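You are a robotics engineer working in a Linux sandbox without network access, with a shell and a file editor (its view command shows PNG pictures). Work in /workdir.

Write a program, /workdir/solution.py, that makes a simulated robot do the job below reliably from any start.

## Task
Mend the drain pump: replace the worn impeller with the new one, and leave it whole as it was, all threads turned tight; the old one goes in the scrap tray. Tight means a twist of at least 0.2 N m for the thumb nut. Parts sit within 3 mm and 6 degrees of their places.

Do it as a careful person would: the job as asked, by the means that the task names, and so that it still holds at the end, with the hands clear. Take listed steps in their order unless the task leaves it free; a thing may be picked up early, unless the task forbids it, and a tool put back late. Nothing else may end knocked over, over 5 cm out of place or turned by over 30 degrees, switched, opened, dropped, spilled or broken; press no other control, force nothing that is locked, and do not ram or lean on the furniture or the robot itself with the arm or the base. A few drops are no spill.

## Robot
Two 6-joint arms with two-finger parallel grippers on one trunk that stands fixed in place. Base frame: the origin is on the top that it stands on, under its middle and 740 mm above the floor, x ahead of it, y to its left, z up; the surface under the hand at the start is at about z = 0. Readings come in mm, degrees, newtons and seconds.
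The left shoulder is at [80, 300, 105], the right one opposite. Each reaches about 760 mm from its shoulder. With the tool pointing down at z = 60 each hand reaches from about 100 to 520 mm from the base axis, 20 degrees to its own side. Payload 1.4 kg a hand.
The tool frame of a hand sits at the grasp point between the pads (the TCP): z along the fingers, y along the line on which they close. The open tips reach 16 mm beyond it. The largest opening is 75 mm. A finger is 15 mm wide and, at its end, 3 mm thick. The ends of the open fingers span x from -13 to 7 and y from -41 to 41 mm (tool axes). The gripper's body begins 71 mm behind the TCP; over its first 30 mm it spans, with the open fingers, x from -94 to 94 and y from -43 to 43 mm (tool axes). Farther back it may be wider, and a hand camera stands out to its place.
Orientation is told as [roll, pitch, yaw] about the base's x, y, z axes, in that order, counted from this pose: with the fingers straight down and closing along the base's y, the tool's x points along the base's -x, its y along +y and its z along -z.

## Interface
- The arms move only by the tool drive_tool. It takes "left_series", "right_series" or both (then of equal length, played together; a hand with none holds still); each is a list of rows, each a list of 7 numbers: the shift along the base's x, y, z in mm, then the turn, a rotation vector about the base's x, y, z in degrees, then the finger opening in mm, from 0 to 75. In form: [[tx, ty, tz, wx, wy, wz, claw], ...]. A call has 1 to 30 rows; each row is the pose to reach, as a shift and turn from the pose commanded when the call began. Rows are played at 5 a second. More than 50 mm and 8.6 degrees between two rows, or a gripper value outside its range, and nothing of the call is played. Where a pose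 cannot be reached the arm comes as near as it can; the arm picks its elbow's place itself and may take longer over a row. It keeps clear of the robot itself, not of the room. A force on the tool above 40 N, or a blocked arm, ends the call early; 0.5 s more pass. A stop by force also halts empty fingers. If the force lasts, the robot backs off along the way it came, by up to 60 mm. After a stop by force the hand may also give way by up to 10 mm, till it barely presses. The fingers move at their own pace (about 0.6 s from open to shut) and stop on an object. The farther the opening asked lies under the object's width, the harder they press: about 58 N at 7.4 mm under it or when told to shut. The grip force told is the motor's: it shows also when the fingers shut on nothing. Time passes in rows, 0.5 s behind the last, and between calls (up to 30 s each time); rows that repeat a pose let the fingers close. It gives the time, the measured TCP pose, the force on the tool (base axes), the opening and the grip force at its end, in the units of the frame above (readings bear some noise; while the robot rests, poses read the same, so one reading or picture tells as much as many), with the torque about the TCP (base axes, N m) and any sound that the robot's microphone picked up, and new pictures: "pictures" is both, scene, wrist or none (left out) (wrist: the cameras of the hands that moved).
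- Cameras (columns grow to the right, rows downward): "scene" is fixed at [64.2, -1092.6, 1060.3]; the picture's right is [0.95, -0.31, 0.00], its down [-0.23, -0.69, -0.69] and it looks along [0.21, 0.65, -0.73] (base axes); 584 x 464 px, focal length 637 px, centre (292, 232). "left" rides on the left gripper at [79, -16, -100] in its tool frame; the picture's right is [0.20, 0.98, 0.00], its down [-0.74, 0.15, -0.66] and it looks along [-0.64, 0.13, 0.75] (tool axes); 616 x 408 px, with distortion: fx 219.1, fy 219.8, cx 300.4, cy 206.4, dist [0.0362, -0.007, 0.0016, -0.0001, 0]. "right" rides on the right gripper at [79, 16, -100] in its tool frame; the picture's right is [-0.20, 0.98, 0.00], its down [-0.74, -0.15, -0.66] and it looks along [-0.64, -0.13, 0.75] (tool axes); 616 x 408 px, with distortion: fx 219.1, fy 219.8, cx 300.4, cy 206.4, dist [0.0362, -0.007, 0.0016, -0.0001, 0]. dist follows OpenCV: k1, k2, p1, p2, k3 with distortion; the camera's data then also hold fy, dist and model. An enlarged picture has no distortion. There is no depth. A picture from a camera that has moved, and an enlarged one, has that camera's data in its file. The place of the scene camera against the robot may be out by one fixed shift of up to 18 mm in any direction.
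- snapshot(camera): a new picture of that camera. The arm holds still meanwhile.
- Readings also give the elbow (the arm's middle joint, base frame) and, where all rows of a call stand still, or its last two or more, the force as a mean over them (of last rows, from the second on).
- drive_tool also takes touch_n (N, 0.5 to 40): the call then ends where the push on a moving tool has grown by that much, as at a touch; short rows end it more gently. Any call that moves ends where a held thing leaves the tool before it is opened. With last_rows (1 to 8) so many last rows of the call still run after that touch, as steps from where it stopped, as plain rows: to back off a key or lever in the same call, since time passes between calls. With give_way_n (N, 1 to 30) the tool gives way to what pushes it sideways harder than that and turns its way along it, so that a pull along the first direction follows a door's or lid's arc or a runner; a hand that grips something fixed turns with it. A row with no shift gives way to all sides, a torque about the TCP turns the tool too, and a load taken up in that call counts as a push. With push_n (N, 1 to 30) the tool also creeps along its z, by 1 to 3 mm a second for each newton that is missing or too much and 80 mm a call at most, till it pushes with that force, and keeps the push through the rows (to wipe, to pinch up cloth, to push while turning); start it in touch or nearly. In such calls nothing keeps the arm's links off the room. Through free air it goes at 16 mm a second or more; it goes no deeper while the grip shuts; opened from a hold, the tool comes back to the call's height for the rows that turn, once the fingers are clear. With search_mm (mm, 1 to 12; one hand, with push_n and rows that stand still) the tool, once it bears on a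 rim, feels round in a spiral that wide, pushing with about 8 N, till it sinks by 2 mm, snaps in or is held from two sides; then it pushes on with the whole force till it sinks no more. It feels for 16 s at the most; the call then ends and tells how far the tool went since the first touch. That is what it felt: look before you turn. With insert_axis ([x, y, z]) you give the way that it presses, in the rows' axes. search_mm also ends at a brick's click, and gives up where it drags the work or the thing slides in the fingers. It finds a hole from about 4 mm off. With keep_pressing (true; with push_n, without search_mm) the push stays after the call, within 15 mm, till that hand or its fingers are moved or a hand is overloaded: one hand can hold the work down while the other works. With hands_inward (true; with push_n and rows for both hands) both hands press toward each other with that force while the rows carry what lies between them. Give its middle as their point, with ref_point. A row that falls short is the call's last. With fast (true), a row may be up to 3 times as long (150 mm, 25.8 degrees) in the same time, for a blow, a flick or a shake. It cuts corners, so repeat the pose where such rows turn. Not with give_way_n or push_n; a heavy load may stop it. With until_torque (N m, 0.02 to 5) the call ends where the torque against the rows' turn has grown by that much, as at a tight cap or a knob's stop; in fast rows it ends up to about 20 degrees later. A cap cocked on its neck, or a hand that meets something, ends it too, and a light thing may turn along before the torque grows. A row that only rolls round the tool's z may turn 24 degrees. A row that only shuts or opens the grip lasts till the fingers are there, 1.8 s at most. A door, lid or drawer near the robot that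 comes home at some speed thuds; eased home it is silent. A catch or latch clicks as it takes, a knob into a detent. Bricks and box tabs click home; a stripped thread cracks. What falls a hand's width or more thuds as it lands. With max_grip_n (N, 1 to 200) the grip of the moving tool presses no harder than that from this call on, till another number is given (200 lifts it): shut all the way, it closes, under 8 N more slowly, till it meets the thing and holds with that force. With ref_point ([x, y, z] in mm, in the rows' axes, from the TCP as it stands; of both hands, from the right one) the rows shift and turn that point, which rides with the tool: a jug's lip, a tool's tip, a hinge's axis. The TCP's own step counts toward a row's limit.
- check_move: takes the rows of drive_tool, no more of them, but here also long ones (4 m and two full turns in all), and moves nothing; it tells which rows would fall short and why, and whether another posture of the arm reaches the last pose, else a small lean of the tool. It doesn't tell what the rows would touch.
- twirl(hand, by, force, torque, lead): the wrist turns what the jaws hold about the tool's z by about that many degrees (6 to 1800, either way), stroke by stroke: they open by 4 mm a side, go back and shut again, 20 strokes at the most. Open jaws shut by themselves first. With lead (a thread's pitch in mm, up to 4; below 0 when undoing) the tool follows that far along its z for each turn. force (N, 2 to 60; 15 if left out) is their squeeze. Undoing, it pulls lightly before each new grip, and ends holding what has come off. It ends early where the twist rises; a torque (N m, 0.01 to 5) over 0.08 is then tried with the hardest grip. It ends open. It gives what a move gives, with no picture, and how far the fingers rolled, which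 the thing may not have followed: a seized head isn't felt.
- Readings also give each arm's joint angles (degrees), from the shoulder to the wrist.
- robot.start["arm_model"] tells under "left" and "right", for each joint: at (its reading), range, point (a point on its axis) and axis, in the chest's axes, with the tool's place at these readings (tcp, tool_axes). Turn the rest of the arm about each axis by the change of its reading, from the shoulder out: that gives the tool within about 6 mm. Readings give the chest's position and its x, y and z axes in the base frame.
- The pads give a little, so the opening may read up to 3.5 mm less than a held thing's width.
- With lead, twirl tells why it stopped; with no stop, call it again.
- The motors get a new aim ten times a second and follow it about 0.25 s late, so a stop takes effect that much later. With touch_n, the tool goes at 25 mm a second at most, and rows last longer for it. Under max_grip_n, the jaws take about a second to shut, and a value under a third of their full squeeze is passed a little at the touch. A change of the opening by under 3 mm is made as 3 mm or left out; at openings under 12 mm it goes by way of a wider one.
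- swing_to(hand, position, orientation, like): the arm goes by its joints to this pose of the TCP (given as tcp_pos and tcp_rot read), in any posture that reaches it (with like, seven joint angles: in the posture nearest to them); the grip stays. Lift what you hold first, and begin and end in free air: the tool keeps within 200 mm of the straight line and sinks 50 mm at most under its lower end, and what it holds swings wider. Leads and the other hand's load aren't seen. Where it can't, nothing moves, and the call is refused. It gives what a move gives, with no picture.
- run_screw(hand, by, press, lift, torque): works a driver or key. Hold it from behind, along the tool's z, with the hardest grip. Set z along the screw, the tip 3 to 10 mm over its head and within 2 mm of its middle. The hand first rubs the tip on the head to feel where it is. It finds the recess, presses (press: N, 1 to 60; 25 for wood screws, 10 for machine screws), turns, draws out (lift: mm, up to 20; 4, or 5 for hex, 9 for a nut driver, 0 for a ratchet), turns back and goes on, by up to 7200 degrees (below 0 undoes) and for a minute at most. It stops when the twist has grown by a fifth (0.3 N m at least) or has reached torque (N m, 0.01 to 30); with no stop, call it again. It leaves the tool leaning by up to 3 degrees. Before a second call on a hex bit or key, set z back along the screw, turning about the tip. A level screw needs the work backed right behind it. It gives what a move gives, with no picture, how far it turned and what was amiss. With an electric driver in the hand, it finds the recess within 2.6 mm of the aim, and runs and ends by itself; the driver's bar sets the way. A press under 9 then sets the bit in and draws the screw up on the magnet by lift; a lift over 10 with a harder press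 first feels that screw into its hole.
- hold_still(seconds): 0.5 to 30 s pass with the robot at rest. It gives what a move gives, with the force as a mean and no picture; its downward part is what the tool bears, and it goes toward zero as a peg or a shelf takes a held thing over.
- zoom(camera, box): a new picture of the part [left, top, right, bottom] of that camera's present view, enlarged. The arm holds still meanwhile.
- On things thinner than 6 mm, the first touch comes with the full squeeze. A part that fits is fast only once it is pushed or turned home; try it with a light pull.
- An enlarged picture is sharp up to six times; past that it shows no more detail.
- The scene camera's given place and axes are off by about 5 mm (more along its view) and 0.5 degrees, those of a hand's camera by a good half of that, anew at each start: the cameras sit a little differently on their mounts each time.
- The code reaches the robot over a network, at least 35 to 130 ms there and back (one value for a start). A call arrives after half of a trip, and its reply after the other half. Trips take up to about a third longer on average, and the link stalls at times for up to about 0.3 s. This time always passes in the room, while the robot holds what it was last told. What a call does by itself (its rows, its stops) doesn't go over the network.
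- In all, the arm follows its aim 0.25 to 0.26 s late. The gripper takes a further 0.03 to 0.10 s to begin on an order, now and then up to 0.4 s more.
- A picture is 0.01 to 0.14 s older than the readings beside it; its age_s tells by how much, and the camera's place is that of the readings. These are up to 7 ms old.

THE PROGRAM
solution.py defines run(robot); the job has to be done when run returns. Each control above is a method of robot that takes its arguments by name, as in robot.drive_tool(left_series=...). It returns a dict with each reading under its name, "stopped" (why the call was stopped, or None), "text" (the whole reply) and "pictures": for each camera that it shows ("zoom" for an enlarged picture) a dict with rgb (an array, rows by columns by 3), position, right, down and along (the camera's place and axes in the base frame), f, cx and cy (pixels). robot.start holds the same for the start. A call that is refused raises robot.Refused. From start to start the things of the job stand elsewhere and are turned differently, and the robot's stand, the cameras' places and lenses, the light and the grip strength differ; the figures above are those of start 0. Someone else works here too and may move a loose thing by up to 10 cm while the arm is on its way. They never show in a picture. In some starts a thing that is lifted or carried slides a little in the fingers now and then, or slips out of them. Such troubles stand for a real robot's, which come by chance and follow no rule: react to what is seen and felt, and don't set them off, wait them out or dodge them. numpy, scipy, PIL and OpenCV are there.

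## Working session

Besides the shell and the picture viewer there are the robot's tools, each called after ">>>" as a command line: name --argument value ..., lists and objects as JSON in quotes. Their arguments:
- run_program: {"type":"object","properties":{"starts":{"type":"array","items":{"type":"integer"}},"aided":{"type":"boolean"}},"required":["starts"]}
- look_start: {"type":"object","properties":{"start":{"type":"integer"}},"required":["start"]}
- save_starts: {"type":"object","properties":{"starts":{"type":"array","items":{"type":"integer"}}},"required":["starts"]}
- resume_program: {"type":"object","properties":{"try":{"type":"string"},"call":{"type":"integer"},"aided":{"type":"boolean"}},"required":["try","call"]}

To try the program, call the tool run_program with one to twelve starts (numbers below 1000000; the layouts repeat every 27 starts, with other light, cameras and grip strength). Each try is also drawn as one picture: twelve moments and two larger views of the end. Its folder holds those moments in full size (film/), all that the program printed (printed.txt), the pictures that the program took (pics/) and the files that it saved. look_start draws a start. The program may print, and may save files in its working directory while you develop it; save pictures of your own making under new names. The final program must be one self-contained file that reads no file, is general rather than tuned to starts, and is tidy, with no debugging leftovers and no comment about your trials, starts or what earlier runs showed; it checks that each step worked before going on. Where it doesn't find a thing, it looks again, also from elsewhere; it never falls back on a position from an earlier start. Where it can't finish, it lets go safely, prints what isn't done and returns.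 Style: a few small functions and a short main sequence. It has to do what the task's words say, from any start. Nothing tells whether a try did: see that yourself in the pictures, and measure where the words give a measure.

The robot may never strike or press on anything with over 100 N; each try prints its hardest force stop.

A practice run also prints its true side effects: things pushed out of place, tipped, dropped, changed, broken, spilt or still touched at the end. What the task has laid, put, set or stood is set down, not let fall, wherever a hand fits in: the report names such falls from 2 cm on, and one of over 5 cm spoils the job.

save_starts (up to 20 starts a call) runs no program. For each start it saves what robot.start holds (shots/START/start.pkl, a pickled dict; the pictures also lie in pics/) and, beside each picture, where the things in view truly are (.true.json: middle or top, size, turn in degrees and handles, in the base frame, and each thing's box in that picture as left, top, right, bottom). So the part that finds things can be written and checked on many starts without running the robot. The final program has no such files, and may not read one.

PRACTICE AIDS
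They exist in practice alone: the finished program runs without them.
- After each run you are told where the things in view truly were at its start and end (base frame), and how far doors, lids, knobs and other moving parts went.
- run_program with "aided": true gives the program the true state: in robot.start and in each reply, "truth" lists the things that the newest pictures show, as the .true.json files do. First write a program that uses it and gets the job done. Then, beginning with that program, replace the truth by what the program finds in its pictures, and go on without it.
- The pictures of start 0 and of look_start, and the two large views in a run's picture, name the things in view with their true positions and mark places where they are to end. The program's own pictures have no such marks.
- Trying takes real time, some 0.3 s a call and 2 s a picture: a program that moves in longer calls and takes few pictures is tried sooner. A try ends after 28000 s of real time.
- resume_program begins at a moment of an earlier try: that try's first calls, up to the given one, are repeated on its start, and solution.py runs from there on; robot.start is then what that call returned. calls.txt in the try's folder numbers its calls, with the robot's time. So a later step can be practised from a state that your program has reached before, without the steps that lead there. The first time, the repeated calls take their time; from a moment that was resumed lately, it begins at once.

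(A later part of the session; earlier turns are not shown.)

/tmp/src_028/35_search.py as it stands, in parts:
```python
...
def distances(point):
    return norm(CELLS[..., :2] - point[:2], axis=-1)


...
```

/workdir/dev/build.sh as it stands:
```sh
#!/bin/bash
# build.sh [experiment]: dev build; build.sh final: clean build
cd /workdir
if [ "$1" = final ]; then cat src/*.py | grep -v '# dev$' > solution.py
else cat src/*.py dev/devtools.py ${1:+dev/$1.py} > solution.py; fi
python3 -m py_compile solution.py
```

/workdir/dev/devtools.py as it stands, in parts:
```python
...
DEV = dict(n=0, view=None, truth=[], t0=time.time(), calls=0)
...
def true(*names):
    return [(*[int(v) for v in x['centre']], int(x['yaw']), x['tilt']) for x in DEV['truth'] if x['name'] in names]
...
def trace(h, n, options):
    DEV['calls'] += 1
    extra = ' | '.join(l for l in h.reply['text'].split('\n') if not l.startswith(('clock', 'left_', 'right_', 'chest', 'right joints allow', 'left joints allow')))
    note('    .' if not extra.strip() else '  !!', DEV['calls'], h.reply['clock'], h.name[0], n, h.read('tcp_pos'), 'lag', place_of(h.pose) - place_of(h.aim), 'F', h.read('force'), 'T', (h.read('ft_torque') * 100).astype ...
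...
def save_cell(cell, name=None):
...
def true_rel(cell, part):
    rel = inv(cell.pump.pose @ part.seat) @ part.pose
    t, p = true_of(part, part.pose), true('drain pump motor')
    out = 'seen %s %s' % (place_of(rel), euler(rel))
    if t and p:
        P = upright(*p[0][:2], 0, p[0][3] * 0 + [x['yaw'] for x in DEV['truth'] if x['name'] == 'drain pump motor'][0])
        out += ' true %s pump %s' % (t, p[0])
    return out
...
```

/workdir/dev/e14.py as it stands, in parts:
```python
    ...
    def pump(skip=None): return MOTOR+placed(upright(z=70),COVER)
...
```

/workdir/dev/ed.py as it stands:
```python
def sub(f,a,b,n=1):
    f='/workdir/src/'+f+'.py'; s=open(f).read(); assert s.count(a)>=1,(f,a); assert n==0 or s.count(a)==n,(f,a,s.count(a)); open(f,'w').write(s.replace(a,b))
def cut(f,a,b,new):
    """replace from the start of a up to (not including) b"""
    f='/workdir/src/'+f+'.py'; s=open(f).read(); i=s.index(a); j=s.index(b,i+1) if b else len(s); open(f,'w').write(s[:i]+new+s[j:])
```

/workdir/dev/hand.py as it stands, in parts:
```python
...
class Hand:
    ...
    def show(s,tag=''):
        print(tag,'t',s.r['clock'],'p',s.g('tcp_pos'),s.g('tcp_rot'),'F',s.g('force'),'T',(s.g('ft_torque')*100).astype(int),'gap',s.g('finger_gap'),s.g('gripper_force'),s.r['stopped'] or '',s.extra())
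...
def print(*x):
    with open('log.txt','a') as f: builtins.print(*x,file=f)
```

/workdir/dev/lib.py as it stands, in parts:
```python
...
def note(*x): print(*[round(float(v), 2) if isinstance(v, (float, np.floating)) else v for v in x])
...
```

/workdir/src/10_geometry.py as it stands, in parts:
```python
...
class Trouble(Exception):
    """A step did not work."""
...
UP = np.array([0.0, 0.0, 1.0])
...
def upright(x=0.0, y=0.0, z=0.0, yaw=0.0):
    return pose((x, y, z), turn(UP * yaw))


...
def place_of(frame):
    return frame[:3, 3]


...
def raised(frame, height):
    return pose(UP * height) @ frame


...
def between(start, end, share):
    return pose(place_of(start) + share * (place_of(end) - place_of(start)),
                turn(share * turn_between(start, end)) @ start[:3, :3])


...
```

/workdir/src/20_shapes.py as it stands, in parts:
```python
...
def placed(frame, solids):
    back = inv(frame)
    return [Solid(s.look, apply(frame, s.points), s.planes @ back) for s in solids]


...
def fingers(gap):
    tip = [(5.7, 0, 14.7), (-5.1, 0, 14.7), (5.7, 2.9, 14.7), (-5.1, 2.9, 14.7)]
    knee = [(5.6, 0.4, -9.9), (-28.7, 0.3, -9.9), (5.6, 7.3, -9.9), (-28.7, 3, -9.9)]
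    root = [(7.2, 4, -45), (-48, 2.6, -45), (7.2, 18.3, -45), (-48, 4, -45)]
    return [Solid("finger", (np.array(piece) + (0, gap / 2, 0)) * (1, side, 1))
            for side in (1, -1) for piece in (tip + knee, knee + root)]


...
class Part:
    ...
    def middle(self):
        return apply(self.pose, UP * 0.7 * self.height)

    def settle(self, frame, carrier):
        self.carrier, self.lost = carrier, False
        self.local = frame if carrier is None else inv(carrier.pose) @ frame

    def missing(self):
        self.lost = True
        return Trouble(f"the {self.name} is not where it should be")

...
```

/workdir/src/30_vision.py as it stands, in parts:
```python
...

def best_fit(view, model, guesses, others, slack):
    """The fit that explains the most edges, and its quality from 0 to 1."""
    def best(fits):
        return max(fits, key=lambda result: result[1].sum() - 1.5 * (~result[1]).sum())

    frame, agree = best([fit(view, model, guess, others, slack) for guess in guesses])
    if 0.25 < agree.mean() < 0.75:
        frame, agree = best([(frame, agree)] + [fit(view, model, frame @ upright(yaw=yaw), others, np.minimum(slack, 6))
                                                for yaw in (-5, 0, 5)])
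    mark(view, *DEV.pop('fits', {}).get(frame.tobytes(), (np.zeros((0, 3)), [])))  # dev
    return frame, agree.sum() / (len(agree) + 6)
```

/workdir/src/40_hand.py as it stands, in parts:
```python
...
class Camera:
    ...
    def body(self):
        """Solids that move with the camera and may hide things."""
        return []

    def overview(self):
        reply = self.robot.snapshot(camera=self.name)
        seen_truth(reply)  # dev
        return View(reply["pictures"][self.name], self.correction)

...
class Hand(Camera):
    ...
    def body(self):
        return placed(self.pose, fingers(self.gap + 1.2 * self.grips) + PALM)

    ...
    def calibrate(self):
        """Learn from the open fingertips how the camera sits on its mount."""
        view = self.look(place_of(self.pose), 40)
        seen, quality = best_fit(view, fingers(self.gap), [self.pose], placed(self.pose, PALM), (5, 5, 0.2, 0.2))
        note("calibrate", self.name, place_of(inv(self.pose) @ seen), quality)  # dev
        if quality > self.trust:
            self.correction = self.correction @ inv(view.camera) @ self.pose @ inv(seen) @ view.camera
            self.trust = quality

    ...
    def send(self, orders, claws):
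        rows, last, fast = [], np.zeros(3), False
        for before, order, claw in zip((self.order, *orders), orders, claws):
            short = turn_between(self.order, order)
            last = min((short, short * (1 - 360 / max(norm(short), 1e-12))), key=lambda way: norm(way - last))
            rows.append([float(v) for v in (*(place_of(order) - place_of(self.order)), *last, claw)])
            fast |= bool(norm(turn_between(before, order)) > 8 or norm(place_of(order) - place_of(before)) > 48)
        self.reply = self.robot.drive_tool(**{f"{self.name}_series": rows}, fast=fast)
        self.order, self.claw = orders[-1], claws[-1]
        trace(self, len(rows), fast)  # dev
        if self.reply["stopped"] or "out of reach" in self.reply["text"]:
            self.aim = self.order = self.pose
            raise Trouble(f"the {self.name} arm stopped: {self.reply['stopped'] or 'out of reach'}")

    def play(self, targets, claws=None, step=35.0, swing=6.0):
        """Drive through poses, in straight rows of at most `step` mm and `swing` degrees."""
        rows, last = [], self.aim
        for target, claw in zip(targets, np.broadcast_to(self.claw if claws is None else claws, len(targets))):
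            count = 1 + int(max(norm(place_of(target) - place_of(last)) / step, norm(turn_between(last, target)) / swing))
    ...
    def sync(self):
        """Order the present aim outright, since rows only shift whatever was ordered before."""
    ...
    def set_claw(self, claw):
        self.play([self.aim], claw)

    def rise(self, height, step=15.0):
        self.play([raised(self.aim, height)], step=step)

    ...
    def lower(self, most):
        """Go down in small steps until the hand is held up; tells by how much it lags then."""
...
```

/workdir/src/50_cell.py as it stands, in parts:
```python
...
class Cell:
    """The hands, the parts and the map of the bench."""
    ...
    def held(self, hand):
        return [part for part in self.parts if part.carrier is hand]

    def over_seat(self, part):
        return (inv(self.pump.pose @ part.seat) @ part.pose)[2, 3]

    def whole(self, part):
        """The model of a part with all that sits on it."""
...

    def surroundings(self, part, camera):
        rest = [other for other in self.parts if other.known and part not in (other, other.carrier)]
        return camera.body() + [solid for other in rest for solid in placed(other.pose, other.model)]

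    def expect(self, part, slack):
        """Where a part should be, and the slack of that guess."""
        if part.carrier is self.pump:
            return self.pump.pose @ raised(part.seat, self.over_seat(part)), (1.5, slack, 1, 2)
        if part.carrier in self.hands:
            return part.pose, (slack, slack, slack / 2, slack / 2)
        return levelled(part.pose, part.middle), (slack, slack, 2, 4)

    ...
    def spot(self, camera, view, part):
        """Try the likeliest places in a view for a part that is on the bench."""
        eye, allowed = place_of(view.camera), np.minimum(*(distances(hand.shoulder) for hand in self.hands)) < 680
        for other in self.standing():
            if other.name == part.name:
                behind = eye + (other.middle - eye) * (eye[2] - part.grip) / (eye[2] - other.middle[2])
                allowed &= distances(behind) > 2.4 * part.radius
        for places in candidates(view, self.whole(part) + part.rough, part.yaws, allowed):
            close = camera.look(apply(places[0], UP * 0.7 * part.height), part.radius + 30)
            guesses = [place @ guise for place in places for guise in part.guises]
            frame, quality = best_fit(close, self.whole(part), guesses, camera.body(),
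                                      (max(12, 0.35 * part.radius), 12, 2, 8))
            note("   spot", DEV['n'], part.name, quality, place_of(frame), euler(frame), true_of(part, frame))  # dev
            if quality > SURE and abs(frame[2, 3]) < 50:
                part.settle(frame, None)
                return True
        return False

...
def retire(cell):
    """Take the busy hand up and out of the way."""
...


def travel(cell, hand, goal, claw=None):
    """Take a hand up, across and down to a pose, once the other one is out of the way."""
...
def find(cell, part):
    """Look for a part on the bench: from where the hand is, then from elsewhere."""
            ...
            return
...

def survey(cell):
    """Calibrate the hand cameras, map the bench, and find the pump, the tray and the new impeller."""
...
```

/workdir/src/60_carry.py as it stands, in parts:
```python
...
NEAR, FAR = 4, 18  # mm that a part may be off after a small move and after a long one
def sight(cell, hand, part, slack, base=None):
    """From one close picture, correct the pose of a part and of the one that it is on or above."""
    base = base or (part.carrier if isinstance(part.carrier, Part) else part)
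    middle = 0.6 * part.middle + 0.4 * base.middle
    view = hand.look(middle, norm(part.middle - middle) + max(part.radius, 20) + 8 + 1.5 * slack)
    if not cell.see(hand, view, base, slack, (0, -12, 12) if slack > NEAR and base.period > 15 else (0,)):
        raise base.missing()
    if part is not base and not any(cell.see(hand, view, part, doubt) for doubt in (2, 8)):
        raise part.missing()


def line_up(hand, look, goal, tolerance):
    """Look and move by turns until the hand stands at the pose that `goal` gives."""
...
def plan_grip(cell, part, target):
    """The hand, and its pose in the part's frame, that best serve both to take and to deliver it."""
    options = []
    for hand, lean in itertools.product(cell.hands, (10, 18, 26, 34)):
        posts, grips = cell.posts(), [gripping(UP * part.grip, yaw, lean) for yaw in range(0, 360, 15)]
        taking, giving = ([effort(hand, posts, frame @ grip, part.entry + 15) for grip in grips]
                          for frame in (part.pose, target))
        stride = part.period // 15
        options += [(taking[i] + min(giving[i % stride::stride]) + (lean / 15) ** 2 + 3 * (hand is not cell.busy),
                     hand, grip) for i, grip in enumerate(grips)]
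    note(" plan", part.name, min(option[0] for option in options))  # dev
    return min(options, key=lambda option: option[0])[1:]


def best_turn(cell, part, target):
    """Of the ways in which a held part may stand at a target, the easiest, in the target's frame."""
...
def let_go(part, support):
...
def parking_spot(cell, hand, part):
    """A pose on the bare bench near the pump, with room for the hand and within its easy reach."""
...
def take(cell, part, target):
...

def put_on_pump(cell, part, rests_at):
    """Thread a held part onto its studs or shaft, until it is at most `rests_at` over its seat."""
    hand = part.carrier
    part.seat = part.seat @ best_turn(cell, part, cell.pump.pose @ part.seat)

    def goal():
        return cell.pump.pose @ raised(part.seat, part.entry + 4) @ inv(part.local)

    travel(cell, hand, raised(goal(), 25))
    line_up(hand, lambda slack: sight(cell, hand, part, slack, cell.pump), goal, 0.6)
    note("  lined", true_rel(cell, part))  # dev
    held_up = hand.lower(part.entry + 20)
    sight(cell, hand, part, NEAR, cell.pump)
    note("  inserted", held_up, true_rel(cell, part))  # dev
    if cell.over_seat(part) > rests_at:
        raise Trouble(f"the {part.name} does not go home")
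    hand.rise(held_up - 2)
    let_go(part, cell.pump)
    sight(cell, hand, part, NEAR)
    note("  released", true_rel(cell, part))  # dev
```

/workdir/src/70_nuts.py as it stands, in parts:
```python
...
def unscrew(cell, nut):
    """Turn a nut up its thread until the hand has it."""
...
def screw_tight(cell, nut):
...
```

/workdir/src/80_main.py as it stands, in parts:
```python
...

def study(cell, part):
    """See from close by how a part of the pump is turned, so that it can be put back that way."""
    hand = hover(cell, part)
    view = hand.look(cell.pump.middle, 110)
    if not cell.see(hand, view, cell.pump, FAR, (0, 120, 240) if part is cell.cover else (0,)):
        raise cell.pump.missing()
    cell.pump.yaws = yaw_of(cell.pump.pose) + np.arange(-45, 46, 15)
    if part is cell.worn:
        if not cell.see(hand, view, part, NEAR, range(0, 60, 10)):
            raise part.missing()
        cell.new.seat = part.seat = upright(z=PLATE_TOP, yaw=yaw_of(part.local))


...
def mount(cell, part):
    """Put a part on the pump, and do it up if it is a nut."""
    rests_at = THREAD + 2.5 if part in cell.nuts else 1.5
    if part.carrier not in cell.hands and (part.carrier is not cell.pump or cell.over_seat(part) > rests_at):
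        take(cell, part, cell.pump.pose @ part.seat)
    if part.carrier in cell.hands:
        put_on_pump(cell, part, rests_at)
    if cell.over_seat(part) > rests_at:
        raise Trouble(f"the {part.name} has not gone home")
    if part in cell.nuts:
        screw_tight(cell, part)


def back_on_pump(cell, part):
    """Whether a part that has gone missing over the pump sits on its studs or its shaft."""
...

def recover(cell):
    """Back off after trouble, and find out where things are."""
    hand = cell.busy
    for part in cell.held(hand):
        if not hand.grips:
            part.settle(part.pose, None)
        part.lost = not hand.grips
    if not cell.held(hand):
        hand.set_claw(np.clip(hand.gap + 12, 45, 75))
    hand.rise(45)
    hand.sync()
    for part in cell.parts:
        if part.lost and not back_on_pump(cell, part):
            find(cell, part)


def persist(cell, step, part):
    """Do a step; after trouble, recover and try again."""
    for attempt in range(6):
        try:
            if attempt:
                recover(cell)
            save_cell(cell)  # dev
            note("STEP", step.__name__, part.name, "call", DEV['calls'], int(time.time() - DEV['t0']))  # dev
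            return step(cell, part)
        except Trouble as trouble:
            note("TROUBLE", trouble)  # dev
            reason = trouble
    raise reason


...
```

```bash
cd /workdir && python3 - <<'E'
import sys; sys.path.insert(0,'dev')
from ed import *
sub('40_hand','fingers(self.gap + 1.2 * self.grips)','fingers(self.gap)')
sub('40_hand','''        self.reply = self.robot.drive_tool(**{f"{self.name}_series": rows}, fast=fast)
        self.order, self.claw = orders[-1], claws[-1]
        trace(self, len(rows), fast)  # dev
        if self.reply["stopped"] or "out of reach" in self.reply["text"]:
            self.aim = self.order = self.pose
            raise Trouble(f"the {self.name} arm stopped: {self.reply['stopped'] or 'out of reach'}")
''','''        try:
            self.reply = self.robot.drive_tool(**{f"{self.name}_series": rows}, fast=fast)
            self.order, self.claw = orders[-1], claws[-1]
            trace(self, len(rows), fast)  # dev
            hitch = self.reply["stopped"] or ("out of reach" if "out of reach" in self.reply["text"] else None)
        except self.robot.Refused as refusal:
            hitch = refusal
        if hitch:
            self.aim = self.order = self.pose
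            raise Trouble(f"the {self.name} arm stopped ({hitch})")
''')
sub('30_vision','''def best_fit(view, model, guesses, others, slack):
    """The fit that explains the most edges, and its quality from 0 to 1."""''','''def best_fit(view, model, guesses, others, slack, due=0):
    """The fit that explains the most edges, and its quality from 0 to 1; `due` edge points should show."""''')
sub('30_vision','agree.sum() / (len(agree) + 6)','agree.sum() / max(len(agree) + 6, due)')
cut('50_cell','    def surroundings','    def expect','''    def surroundings(self, part, camera):
        """What may hide a part. Loose nuts are left out, since one may have been taken for another."""
        rest = [other for other in self.parts if other.known and part not in (other, other.carrier)
                and (other.carrier or other not in self.nuts)]
        return camera.body() + [solid for other in rest for solid in placed(other.pose, other.model)]

''')
cut('50_cell','        eye, allowed = ','        for places in','''        allowed = np.minimum(*(distances(hand.shoulder) for hand in self.hands)) < 680
''')
sub('50_cell','''            frame, quality = best_fit(close, self.whole(part), guesses, camera.body(),
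                                      (max(12, 0.35 * part.radius), 12, 2, 8))
''','''            size = part.radius * close.f / norm(place_of(places[0]) - place_of(close.camera))
            frame, quality = best_fit(close, self.whole(part), guesses, camera.body(),
                                      (max(12, 0.35 * part.radius), 12, 2, 8), due=0.9 * size)
''')
sub('60_carry','norm(part.middle - middle) + max(part.radius, 20) + 8 + 1.5 * slack','1.3 * norm(part.middle - middle) + part.radius + 8 + 1.5 * slack')
sub('60_carry','''    note(" plan", part.name, min(option[0] for option in options))  # dev
    return min(options, key=lambda option: option[0])[1:]
''','''    cost, hand, grip = min(options, key=lambda option: option[0])
    note(" plan", part.name, cost, hand.name)  # dev
    if cost > 300:
        raise (cell.pump if part.carrier is cell.pump else part).missing()
    return hand, grip
''')
cut('60_carry','def put_on_pump(',None,'''def insert(cell, hand, part, nudge):
    """Line a held part up over its seat and lower it until it is held up; tells how high it is then."""
    def goal():
        return cell.pump.pose @ raised(part.seat, part.entry + 4) @ nudge @ inv(part.local)

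    def look(slack):
        sight(cell, hand, part, slack, cell.pump)
        sight(cell, hand, part, 2)

    line_up(hand, look, goal, 0.6)
    note("  lined", true_rel(cell, part))  # dev
    held_up = hand.lower(part.entry + 20)
    look(NEAR)
    note("  inserted", held_up, true_rel(cell, part))  # dev
    hand.rise(held_up - 2)
    return cell.over_seat(part)


def put_on_pump(cell, part, rests_at):
    """Thread a held part onto its studs or shaft, until it is at most `rests_at` over its seat."""
    hand = part.carrier
    part.seat = part.seat @ best_turn(cell, part, cell.pump.pose @ part.seat)
    travel(cell, hand, cell.pump.pose @ raised(part.seat, part.entry + 29) @ inv(part.local))
    for x, y in ((0, 0), (1.4, 0), (-1.4, 0), (0, 1.4), (0, -1.4)):
        height = insert(cell, hand, part, upright(x, y, 0, 50 * (x + y) / part.radius))
        if height < rests_at:
            let_go(part, cell.pump)
            sight(cell, hand, part, NEAR)
            note("  released", true_rel(cell, part))  # dev
            return
        hand.rise(part.entry + 10 - height, step=4)
    raise Trouble(f"the {part.name} does not go home")


''')
sub('80_main','else 1.5','else 3')
sub('80_main','''        screw_tight(cell, part)
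''','''        screw_tight(cell, part)
    part.local = part.seat
''')
cut('80_main','def recover(',None,'''def back_off(cell):
    """After trouble: let go of whatever is not carried, and rise."""
    hand = cell.busy
    for part in cell.held(hand):
        if not hand.grips:
            part.settle(part.pose, None)
        part.lost = not hand.grips
    if not cell.held(hand):
        hand.set_claw(np.clip(hand.gap + 12, 45, 75))
    hand.rise(45)
    hand.sync()


def persist(cell, step, part):
    """Do a step; after trouble, back off, find out where things are and try again."""
    for attempt in range(6):
        try:
            if attempt:
                back_off(cell)
            for other in cell.parts:
                if other.lost and not back_on_pump(cell, other):
                    find(cell, other)
            save_cell(cell)  # dev
            note("STEP", step.__name__, part.name, "call", DEV['calls'], int(time.time() - DEV['t0']))  # dev
            return step(cell, part)
        except Trouble as trouble:
            note("TROUBLE", trouble)  # dev
            reason = trouble
    raise reason


def plan(cell):
    return ([(study, cell.cover)] + [(park, nut) for nut in cell.nuts]
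            + [(park, cell.cover), (study, cell.worn), (scrap, cell.worn), (mount, cell.new), (mount, cell.cover)]
            + [(mount, nut) for nut in cell.nuts] + [(scrap, cell.worn)])


def run(robot):
    cell = Cell(robot)
    steps = plan(cell)
    try:
        survey(cell)
        while steps:
            persist(cell, *steps[0])
            del steps[0]
    except Trouble as trouble:
        print(f"Gave up: {trouble}. Not done:", ", ".join(f"{step.__name__} the {part.name}" for step, part in steps))
        with contextlib.suppress(Trouble):
            back_off(cell)
            for part in cell.held(cell.busy):
                persist(cell, park, part)
    with contextlib.suppress(Trouble):
        retire(cell)
    note("DONE", DEV['calls'], int(time.time() - DEV['t0']))  # dev
''')
E
cat > dev/e21.py <<'E'
def idle(cell, part): pass
def drop(cell, nut):
    rng = DEV.setdefault('rng', np.random.default_rng(int(abs(cell.pump.middle[0]))))
    if nut.carrier not in cell.hands:
        if nut.carrier is cell.pump: unscrew(cell, nut)
        else: take(cell, nut, cell.pump.pose @ nut.seat)
    hand = nut.carrier
    way = best_turn(cell, nut, cell.pump.pose @ nut.seat)
    a = cell.pump.pose @ raised(nut.seat, 55) @ way @ inv(nut.local)
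    spot = parking_spot(cell, hand, nut)
    b = raised(spot @ best_turn(cell, nut, spot) @ inv(nut.local), rng.uniform(60, 145))
    share = rng.uniform(0.1, 1)
    g = between(a, b, share); g[2, 3] = a[2, 3] if share < .8 else g[2, 3]
    travel(cell, hand, g)
    hand.set_claw(40); hand.set_claw(40); robot_wait(hand)
    nut.settle(nut.pose, None); nut.lost = True
    note("DROPPED", share, nut.middle)
    cell.scene.overview(); note("   truth", true('thumb nut'), true('drain pump motor'))
def robot_wait(hand): hand.robot.hold_still(seconds=4); DEV['calls'] += 1
def run(robot):
    cell = Cell(robot); survey(cell); persist(cell, study, cell.cover)
    nut = min(cell.nuts, key=lambda n: abs(norm(n.middle - cell.busy.shoulder) - 300))
    for k in range(7):
        try: persist(cell, drop, nut)
        except Trouble as t:
            note("GAVE UP", t)
            rest = [n for n in cell.nuts if n.carrier is cell.pump]
            if len(rest) < 2: break
            nut.lost = False; nut.local = upright(2000); nut = rest[0]; back_off(cell)
E
sed -i 's/for attempt in range(6):/for attempt in range(TRIES):/' src/80_main.py; sed -i 's/^def study(/TRIES = 6\n\n\ndef study(/' src/80_main.py; echo "TRIES = 3" >> dev/e21.py; dev/build.sh e21
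```

```text
(no output)
```

>>> run_program --starts '[13,32,2,24]' --aided true

```text
start 13: the program ran to its end; ended at 1047 s after 838 calls; force stops 0; side effects: pump nut was dropped, not set down; pump nut was dropped, not set down; picture: runs/031_start13/film.png
truly, at the start (base frame, mm): drain pump motor middle [202.0, 23.0, 51.0], turned -162.0 degrees; new impeller middle [167.0, -186.0, 12.0], turned 140.0 degrees; pump cover middle [201.0, 26.0, 96.0], turned -162.0 degrees; thumb nut middle [220.0, -30.0, 99.0], turned -162.0 degrees; thumb nut middle [239.0, 65.0, 99.0], turned -162.0 degrees; thumb nut middle [147.0, 34.0, 99.0], turned -162.0 degrees; pump scrap top [425.0, 126.0, 4.0], turned -120.0 degrees; leaflet middle [425.0, -332.0, 133.0], turned -126.0 degrees; scrap tray middle [425.0, 126.0, 14.0], turned -120.0 degrees; coiled drain hose middle [686.0, 247.0, 39.0], turned -135.0 degrees; tool case middle [-42.0, -495.0, 58.0], turned -47.0 degrees
truly, at the end (base frame, mm): drain pump motor middle [202.0, 24.0, 51.0], turned -161.0 degrees; new impeller middle [167.0, -186.0, 12.0], turned 140.0 degrees; pump cover middle [201.0, 27.0, 96.0], turned -161.0 degrees; thumb nut middle [295.0, -130.0, 13.0], turned 131.0 degrees; thumb nut middle [335.0, 220.0, 9.0], turned 41.0 degrees; thumb nut middle [147.0, 34.0, 99.0], turned -161.0 degrees; pump scrap top [425.0, 126.0, 4.0], turned -120.0 degrees; scrap tray middle [425.0, 126.0, 14.0], turned -120.0 degrees; leaflet middle [434.0, -339.0, 133.0], turned -129.0 degrees; coiled drain hose middle [686.0, 247.0, 39.0], turned -135.0 degrees

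start 32: the program ran to its end; ended at 476 s after 314 calls; force stops 0; side effects: pump nut is still touched; pump nut was dropped, not set down; pump nut was dropped, not set down; picture: runs/031_start32/film.png
truly, at the start (base frame, mm): drain pump motor middle [456.0, -315.0, 51.0], turned -105.0 degrees; new impeller middle [245.0, -280.0, 12.0], turned 28.0 degrees; pump cover middle [452.0, -314.0, 96.0], turned -105.0 degrees; thumb nut middle [510.0, -330.0, 99.0], turned -105.0 degrees; thumb nut middle [441.0, -261.0, 99.0], turned -105.0 degrees; thumb nut middle [416.0, -354.0, 99.0], turned -101.0 degrees; pump scrap top [395.0, -99.0, 4.0], turned -111.0 degrees; coiled drain hose middle [460.0, 210.0, 39.0], turned -90.0 degrees; tool case middle [470.0, -830.0, 58.0], turned -2.0 degrees; scrap tray middle [395.0, -99.0, 14.0], turned -111.0 degrees
truly, at the end (base frame, mm): drain pump motor middle [456.0, -316.0, 51.0], turned -105.0 degrees; new impeller middle [245.0, -280.0, 12.0], turned 28.0 degrees; pump cover middle [452.0, -315.0, 96.0], turned -105.0 degrees; thumb nut middle [514.0, -385.0, 12.0], turned 173.0 degrees; thumb nut middle [442.0, -262.0, 99.0], turned -105.0 degrees; thumb nut middle [490.0, -509.0, 74.0], turned -54.0 degrees; pump scrap top [395.0, -99.0, 4.0], turned -111.0 degrees; leaflet middle [685.0, -357.0, 133.0], turned -88.0 degrees; tool case middle [470.0, -830.0, 58.0], turned -2.0 degrees; coiled drain hose middle [460.0, 210.0, 39.0], turned -90.0 degrees; scrap tray middle [395.0, -99.0, 14.0], turned -111.0 degrees

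start 2: the program ran to its end; ended at 374 s after 235 calls; force stops 0; side effects: pump nut was dropped, not set down; pump nut was dropped, not set down; picture: runs/031_start2/film.png
truly, at the start (base frame, mm): drain pump motor middle [216.0, -115.0, 51.0], turned -18.0 degrees; new impeller middle [479.0, -357.0, 12.0], turned -171.0 degrees; pump cover middle [215.0, -118.0, 96.0], turned -18.0 degrees; thumb nut middle [233.0, -61.0, 99.0], turned -18.0 degrees; thumb nut middle [161.0, -126.0, 99.0], turned -18.0 degrees; pump scrap top [430.0, -73.0, 4.0], turned -22.0 degrees; coiled drain hose middle [460.0, 310.0, 39.0], turned -90.0 degrees; scrap tray middle [430.0, -73.0, 14.0], turned -22.0 degrees; leaflet middle [676.0, -241.0, 133.0], turned -90.0 degrees; tool case middle [470.0, -730.0, 58.0], turned -2.0 degrees
truly, at the end (base frame, mm): drain pump motor middle [211.0, -112.0, 51.0], turned -21.0 degrees; new impeller middle [479.0, -357.0, 12.0], turned -171.0 degrees; pump cover middle [210.0, -116.0, 96.0], turned -21.0 degrees; thumb nut middle [57.0, 11.0, 13.0], turned -172.0 degrees; thumb nut middle [246.0, -156.0, 99.0], turned -21.0 degrees; pump scrap top [430.0, -73.0, 4.0], turned -22.0 degrees; scrap tray middle [430.0, -73.0, 14.0], turned -22.0 degrees

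start 24: the program ran to its end; ended at 618 s after 412 calls; force stops 1, the hardest at 42 N; side effects: pump nut was dropped, not set down; pump nut was dropped, not set down; picture: runs/031_start24/film.png
truly, at the start (base frame, mm): drain pump motor middle [279.0, 35.0, 51.0], turned -166.0 degrees; new impeller middle [354.0, -143.0, 12.0], turned 116.0 degrees; pump cover middle [278.0, 38.0, 96.0], turned -166.0 degrees; thumb nut middle [292.0, -20.0, 99.0], turned -166.0 degrees; thumb nut middle [320.0, 73.0, 99.0], turned -166.0 degrees; thumb nut middle [225.0, 51.0, 99.0], turned -166.0 degrees; pump scrap top [560.0, -76.0, 4.0], turned -176.0 degrees; leaflet middle [439.0, -342.0, 133.0], turned -172.0 degrees; scrap tray middle [560.0, -76.0, 14.0], turned -176.0 degrees
truly, at the end (base frame, mm):
```

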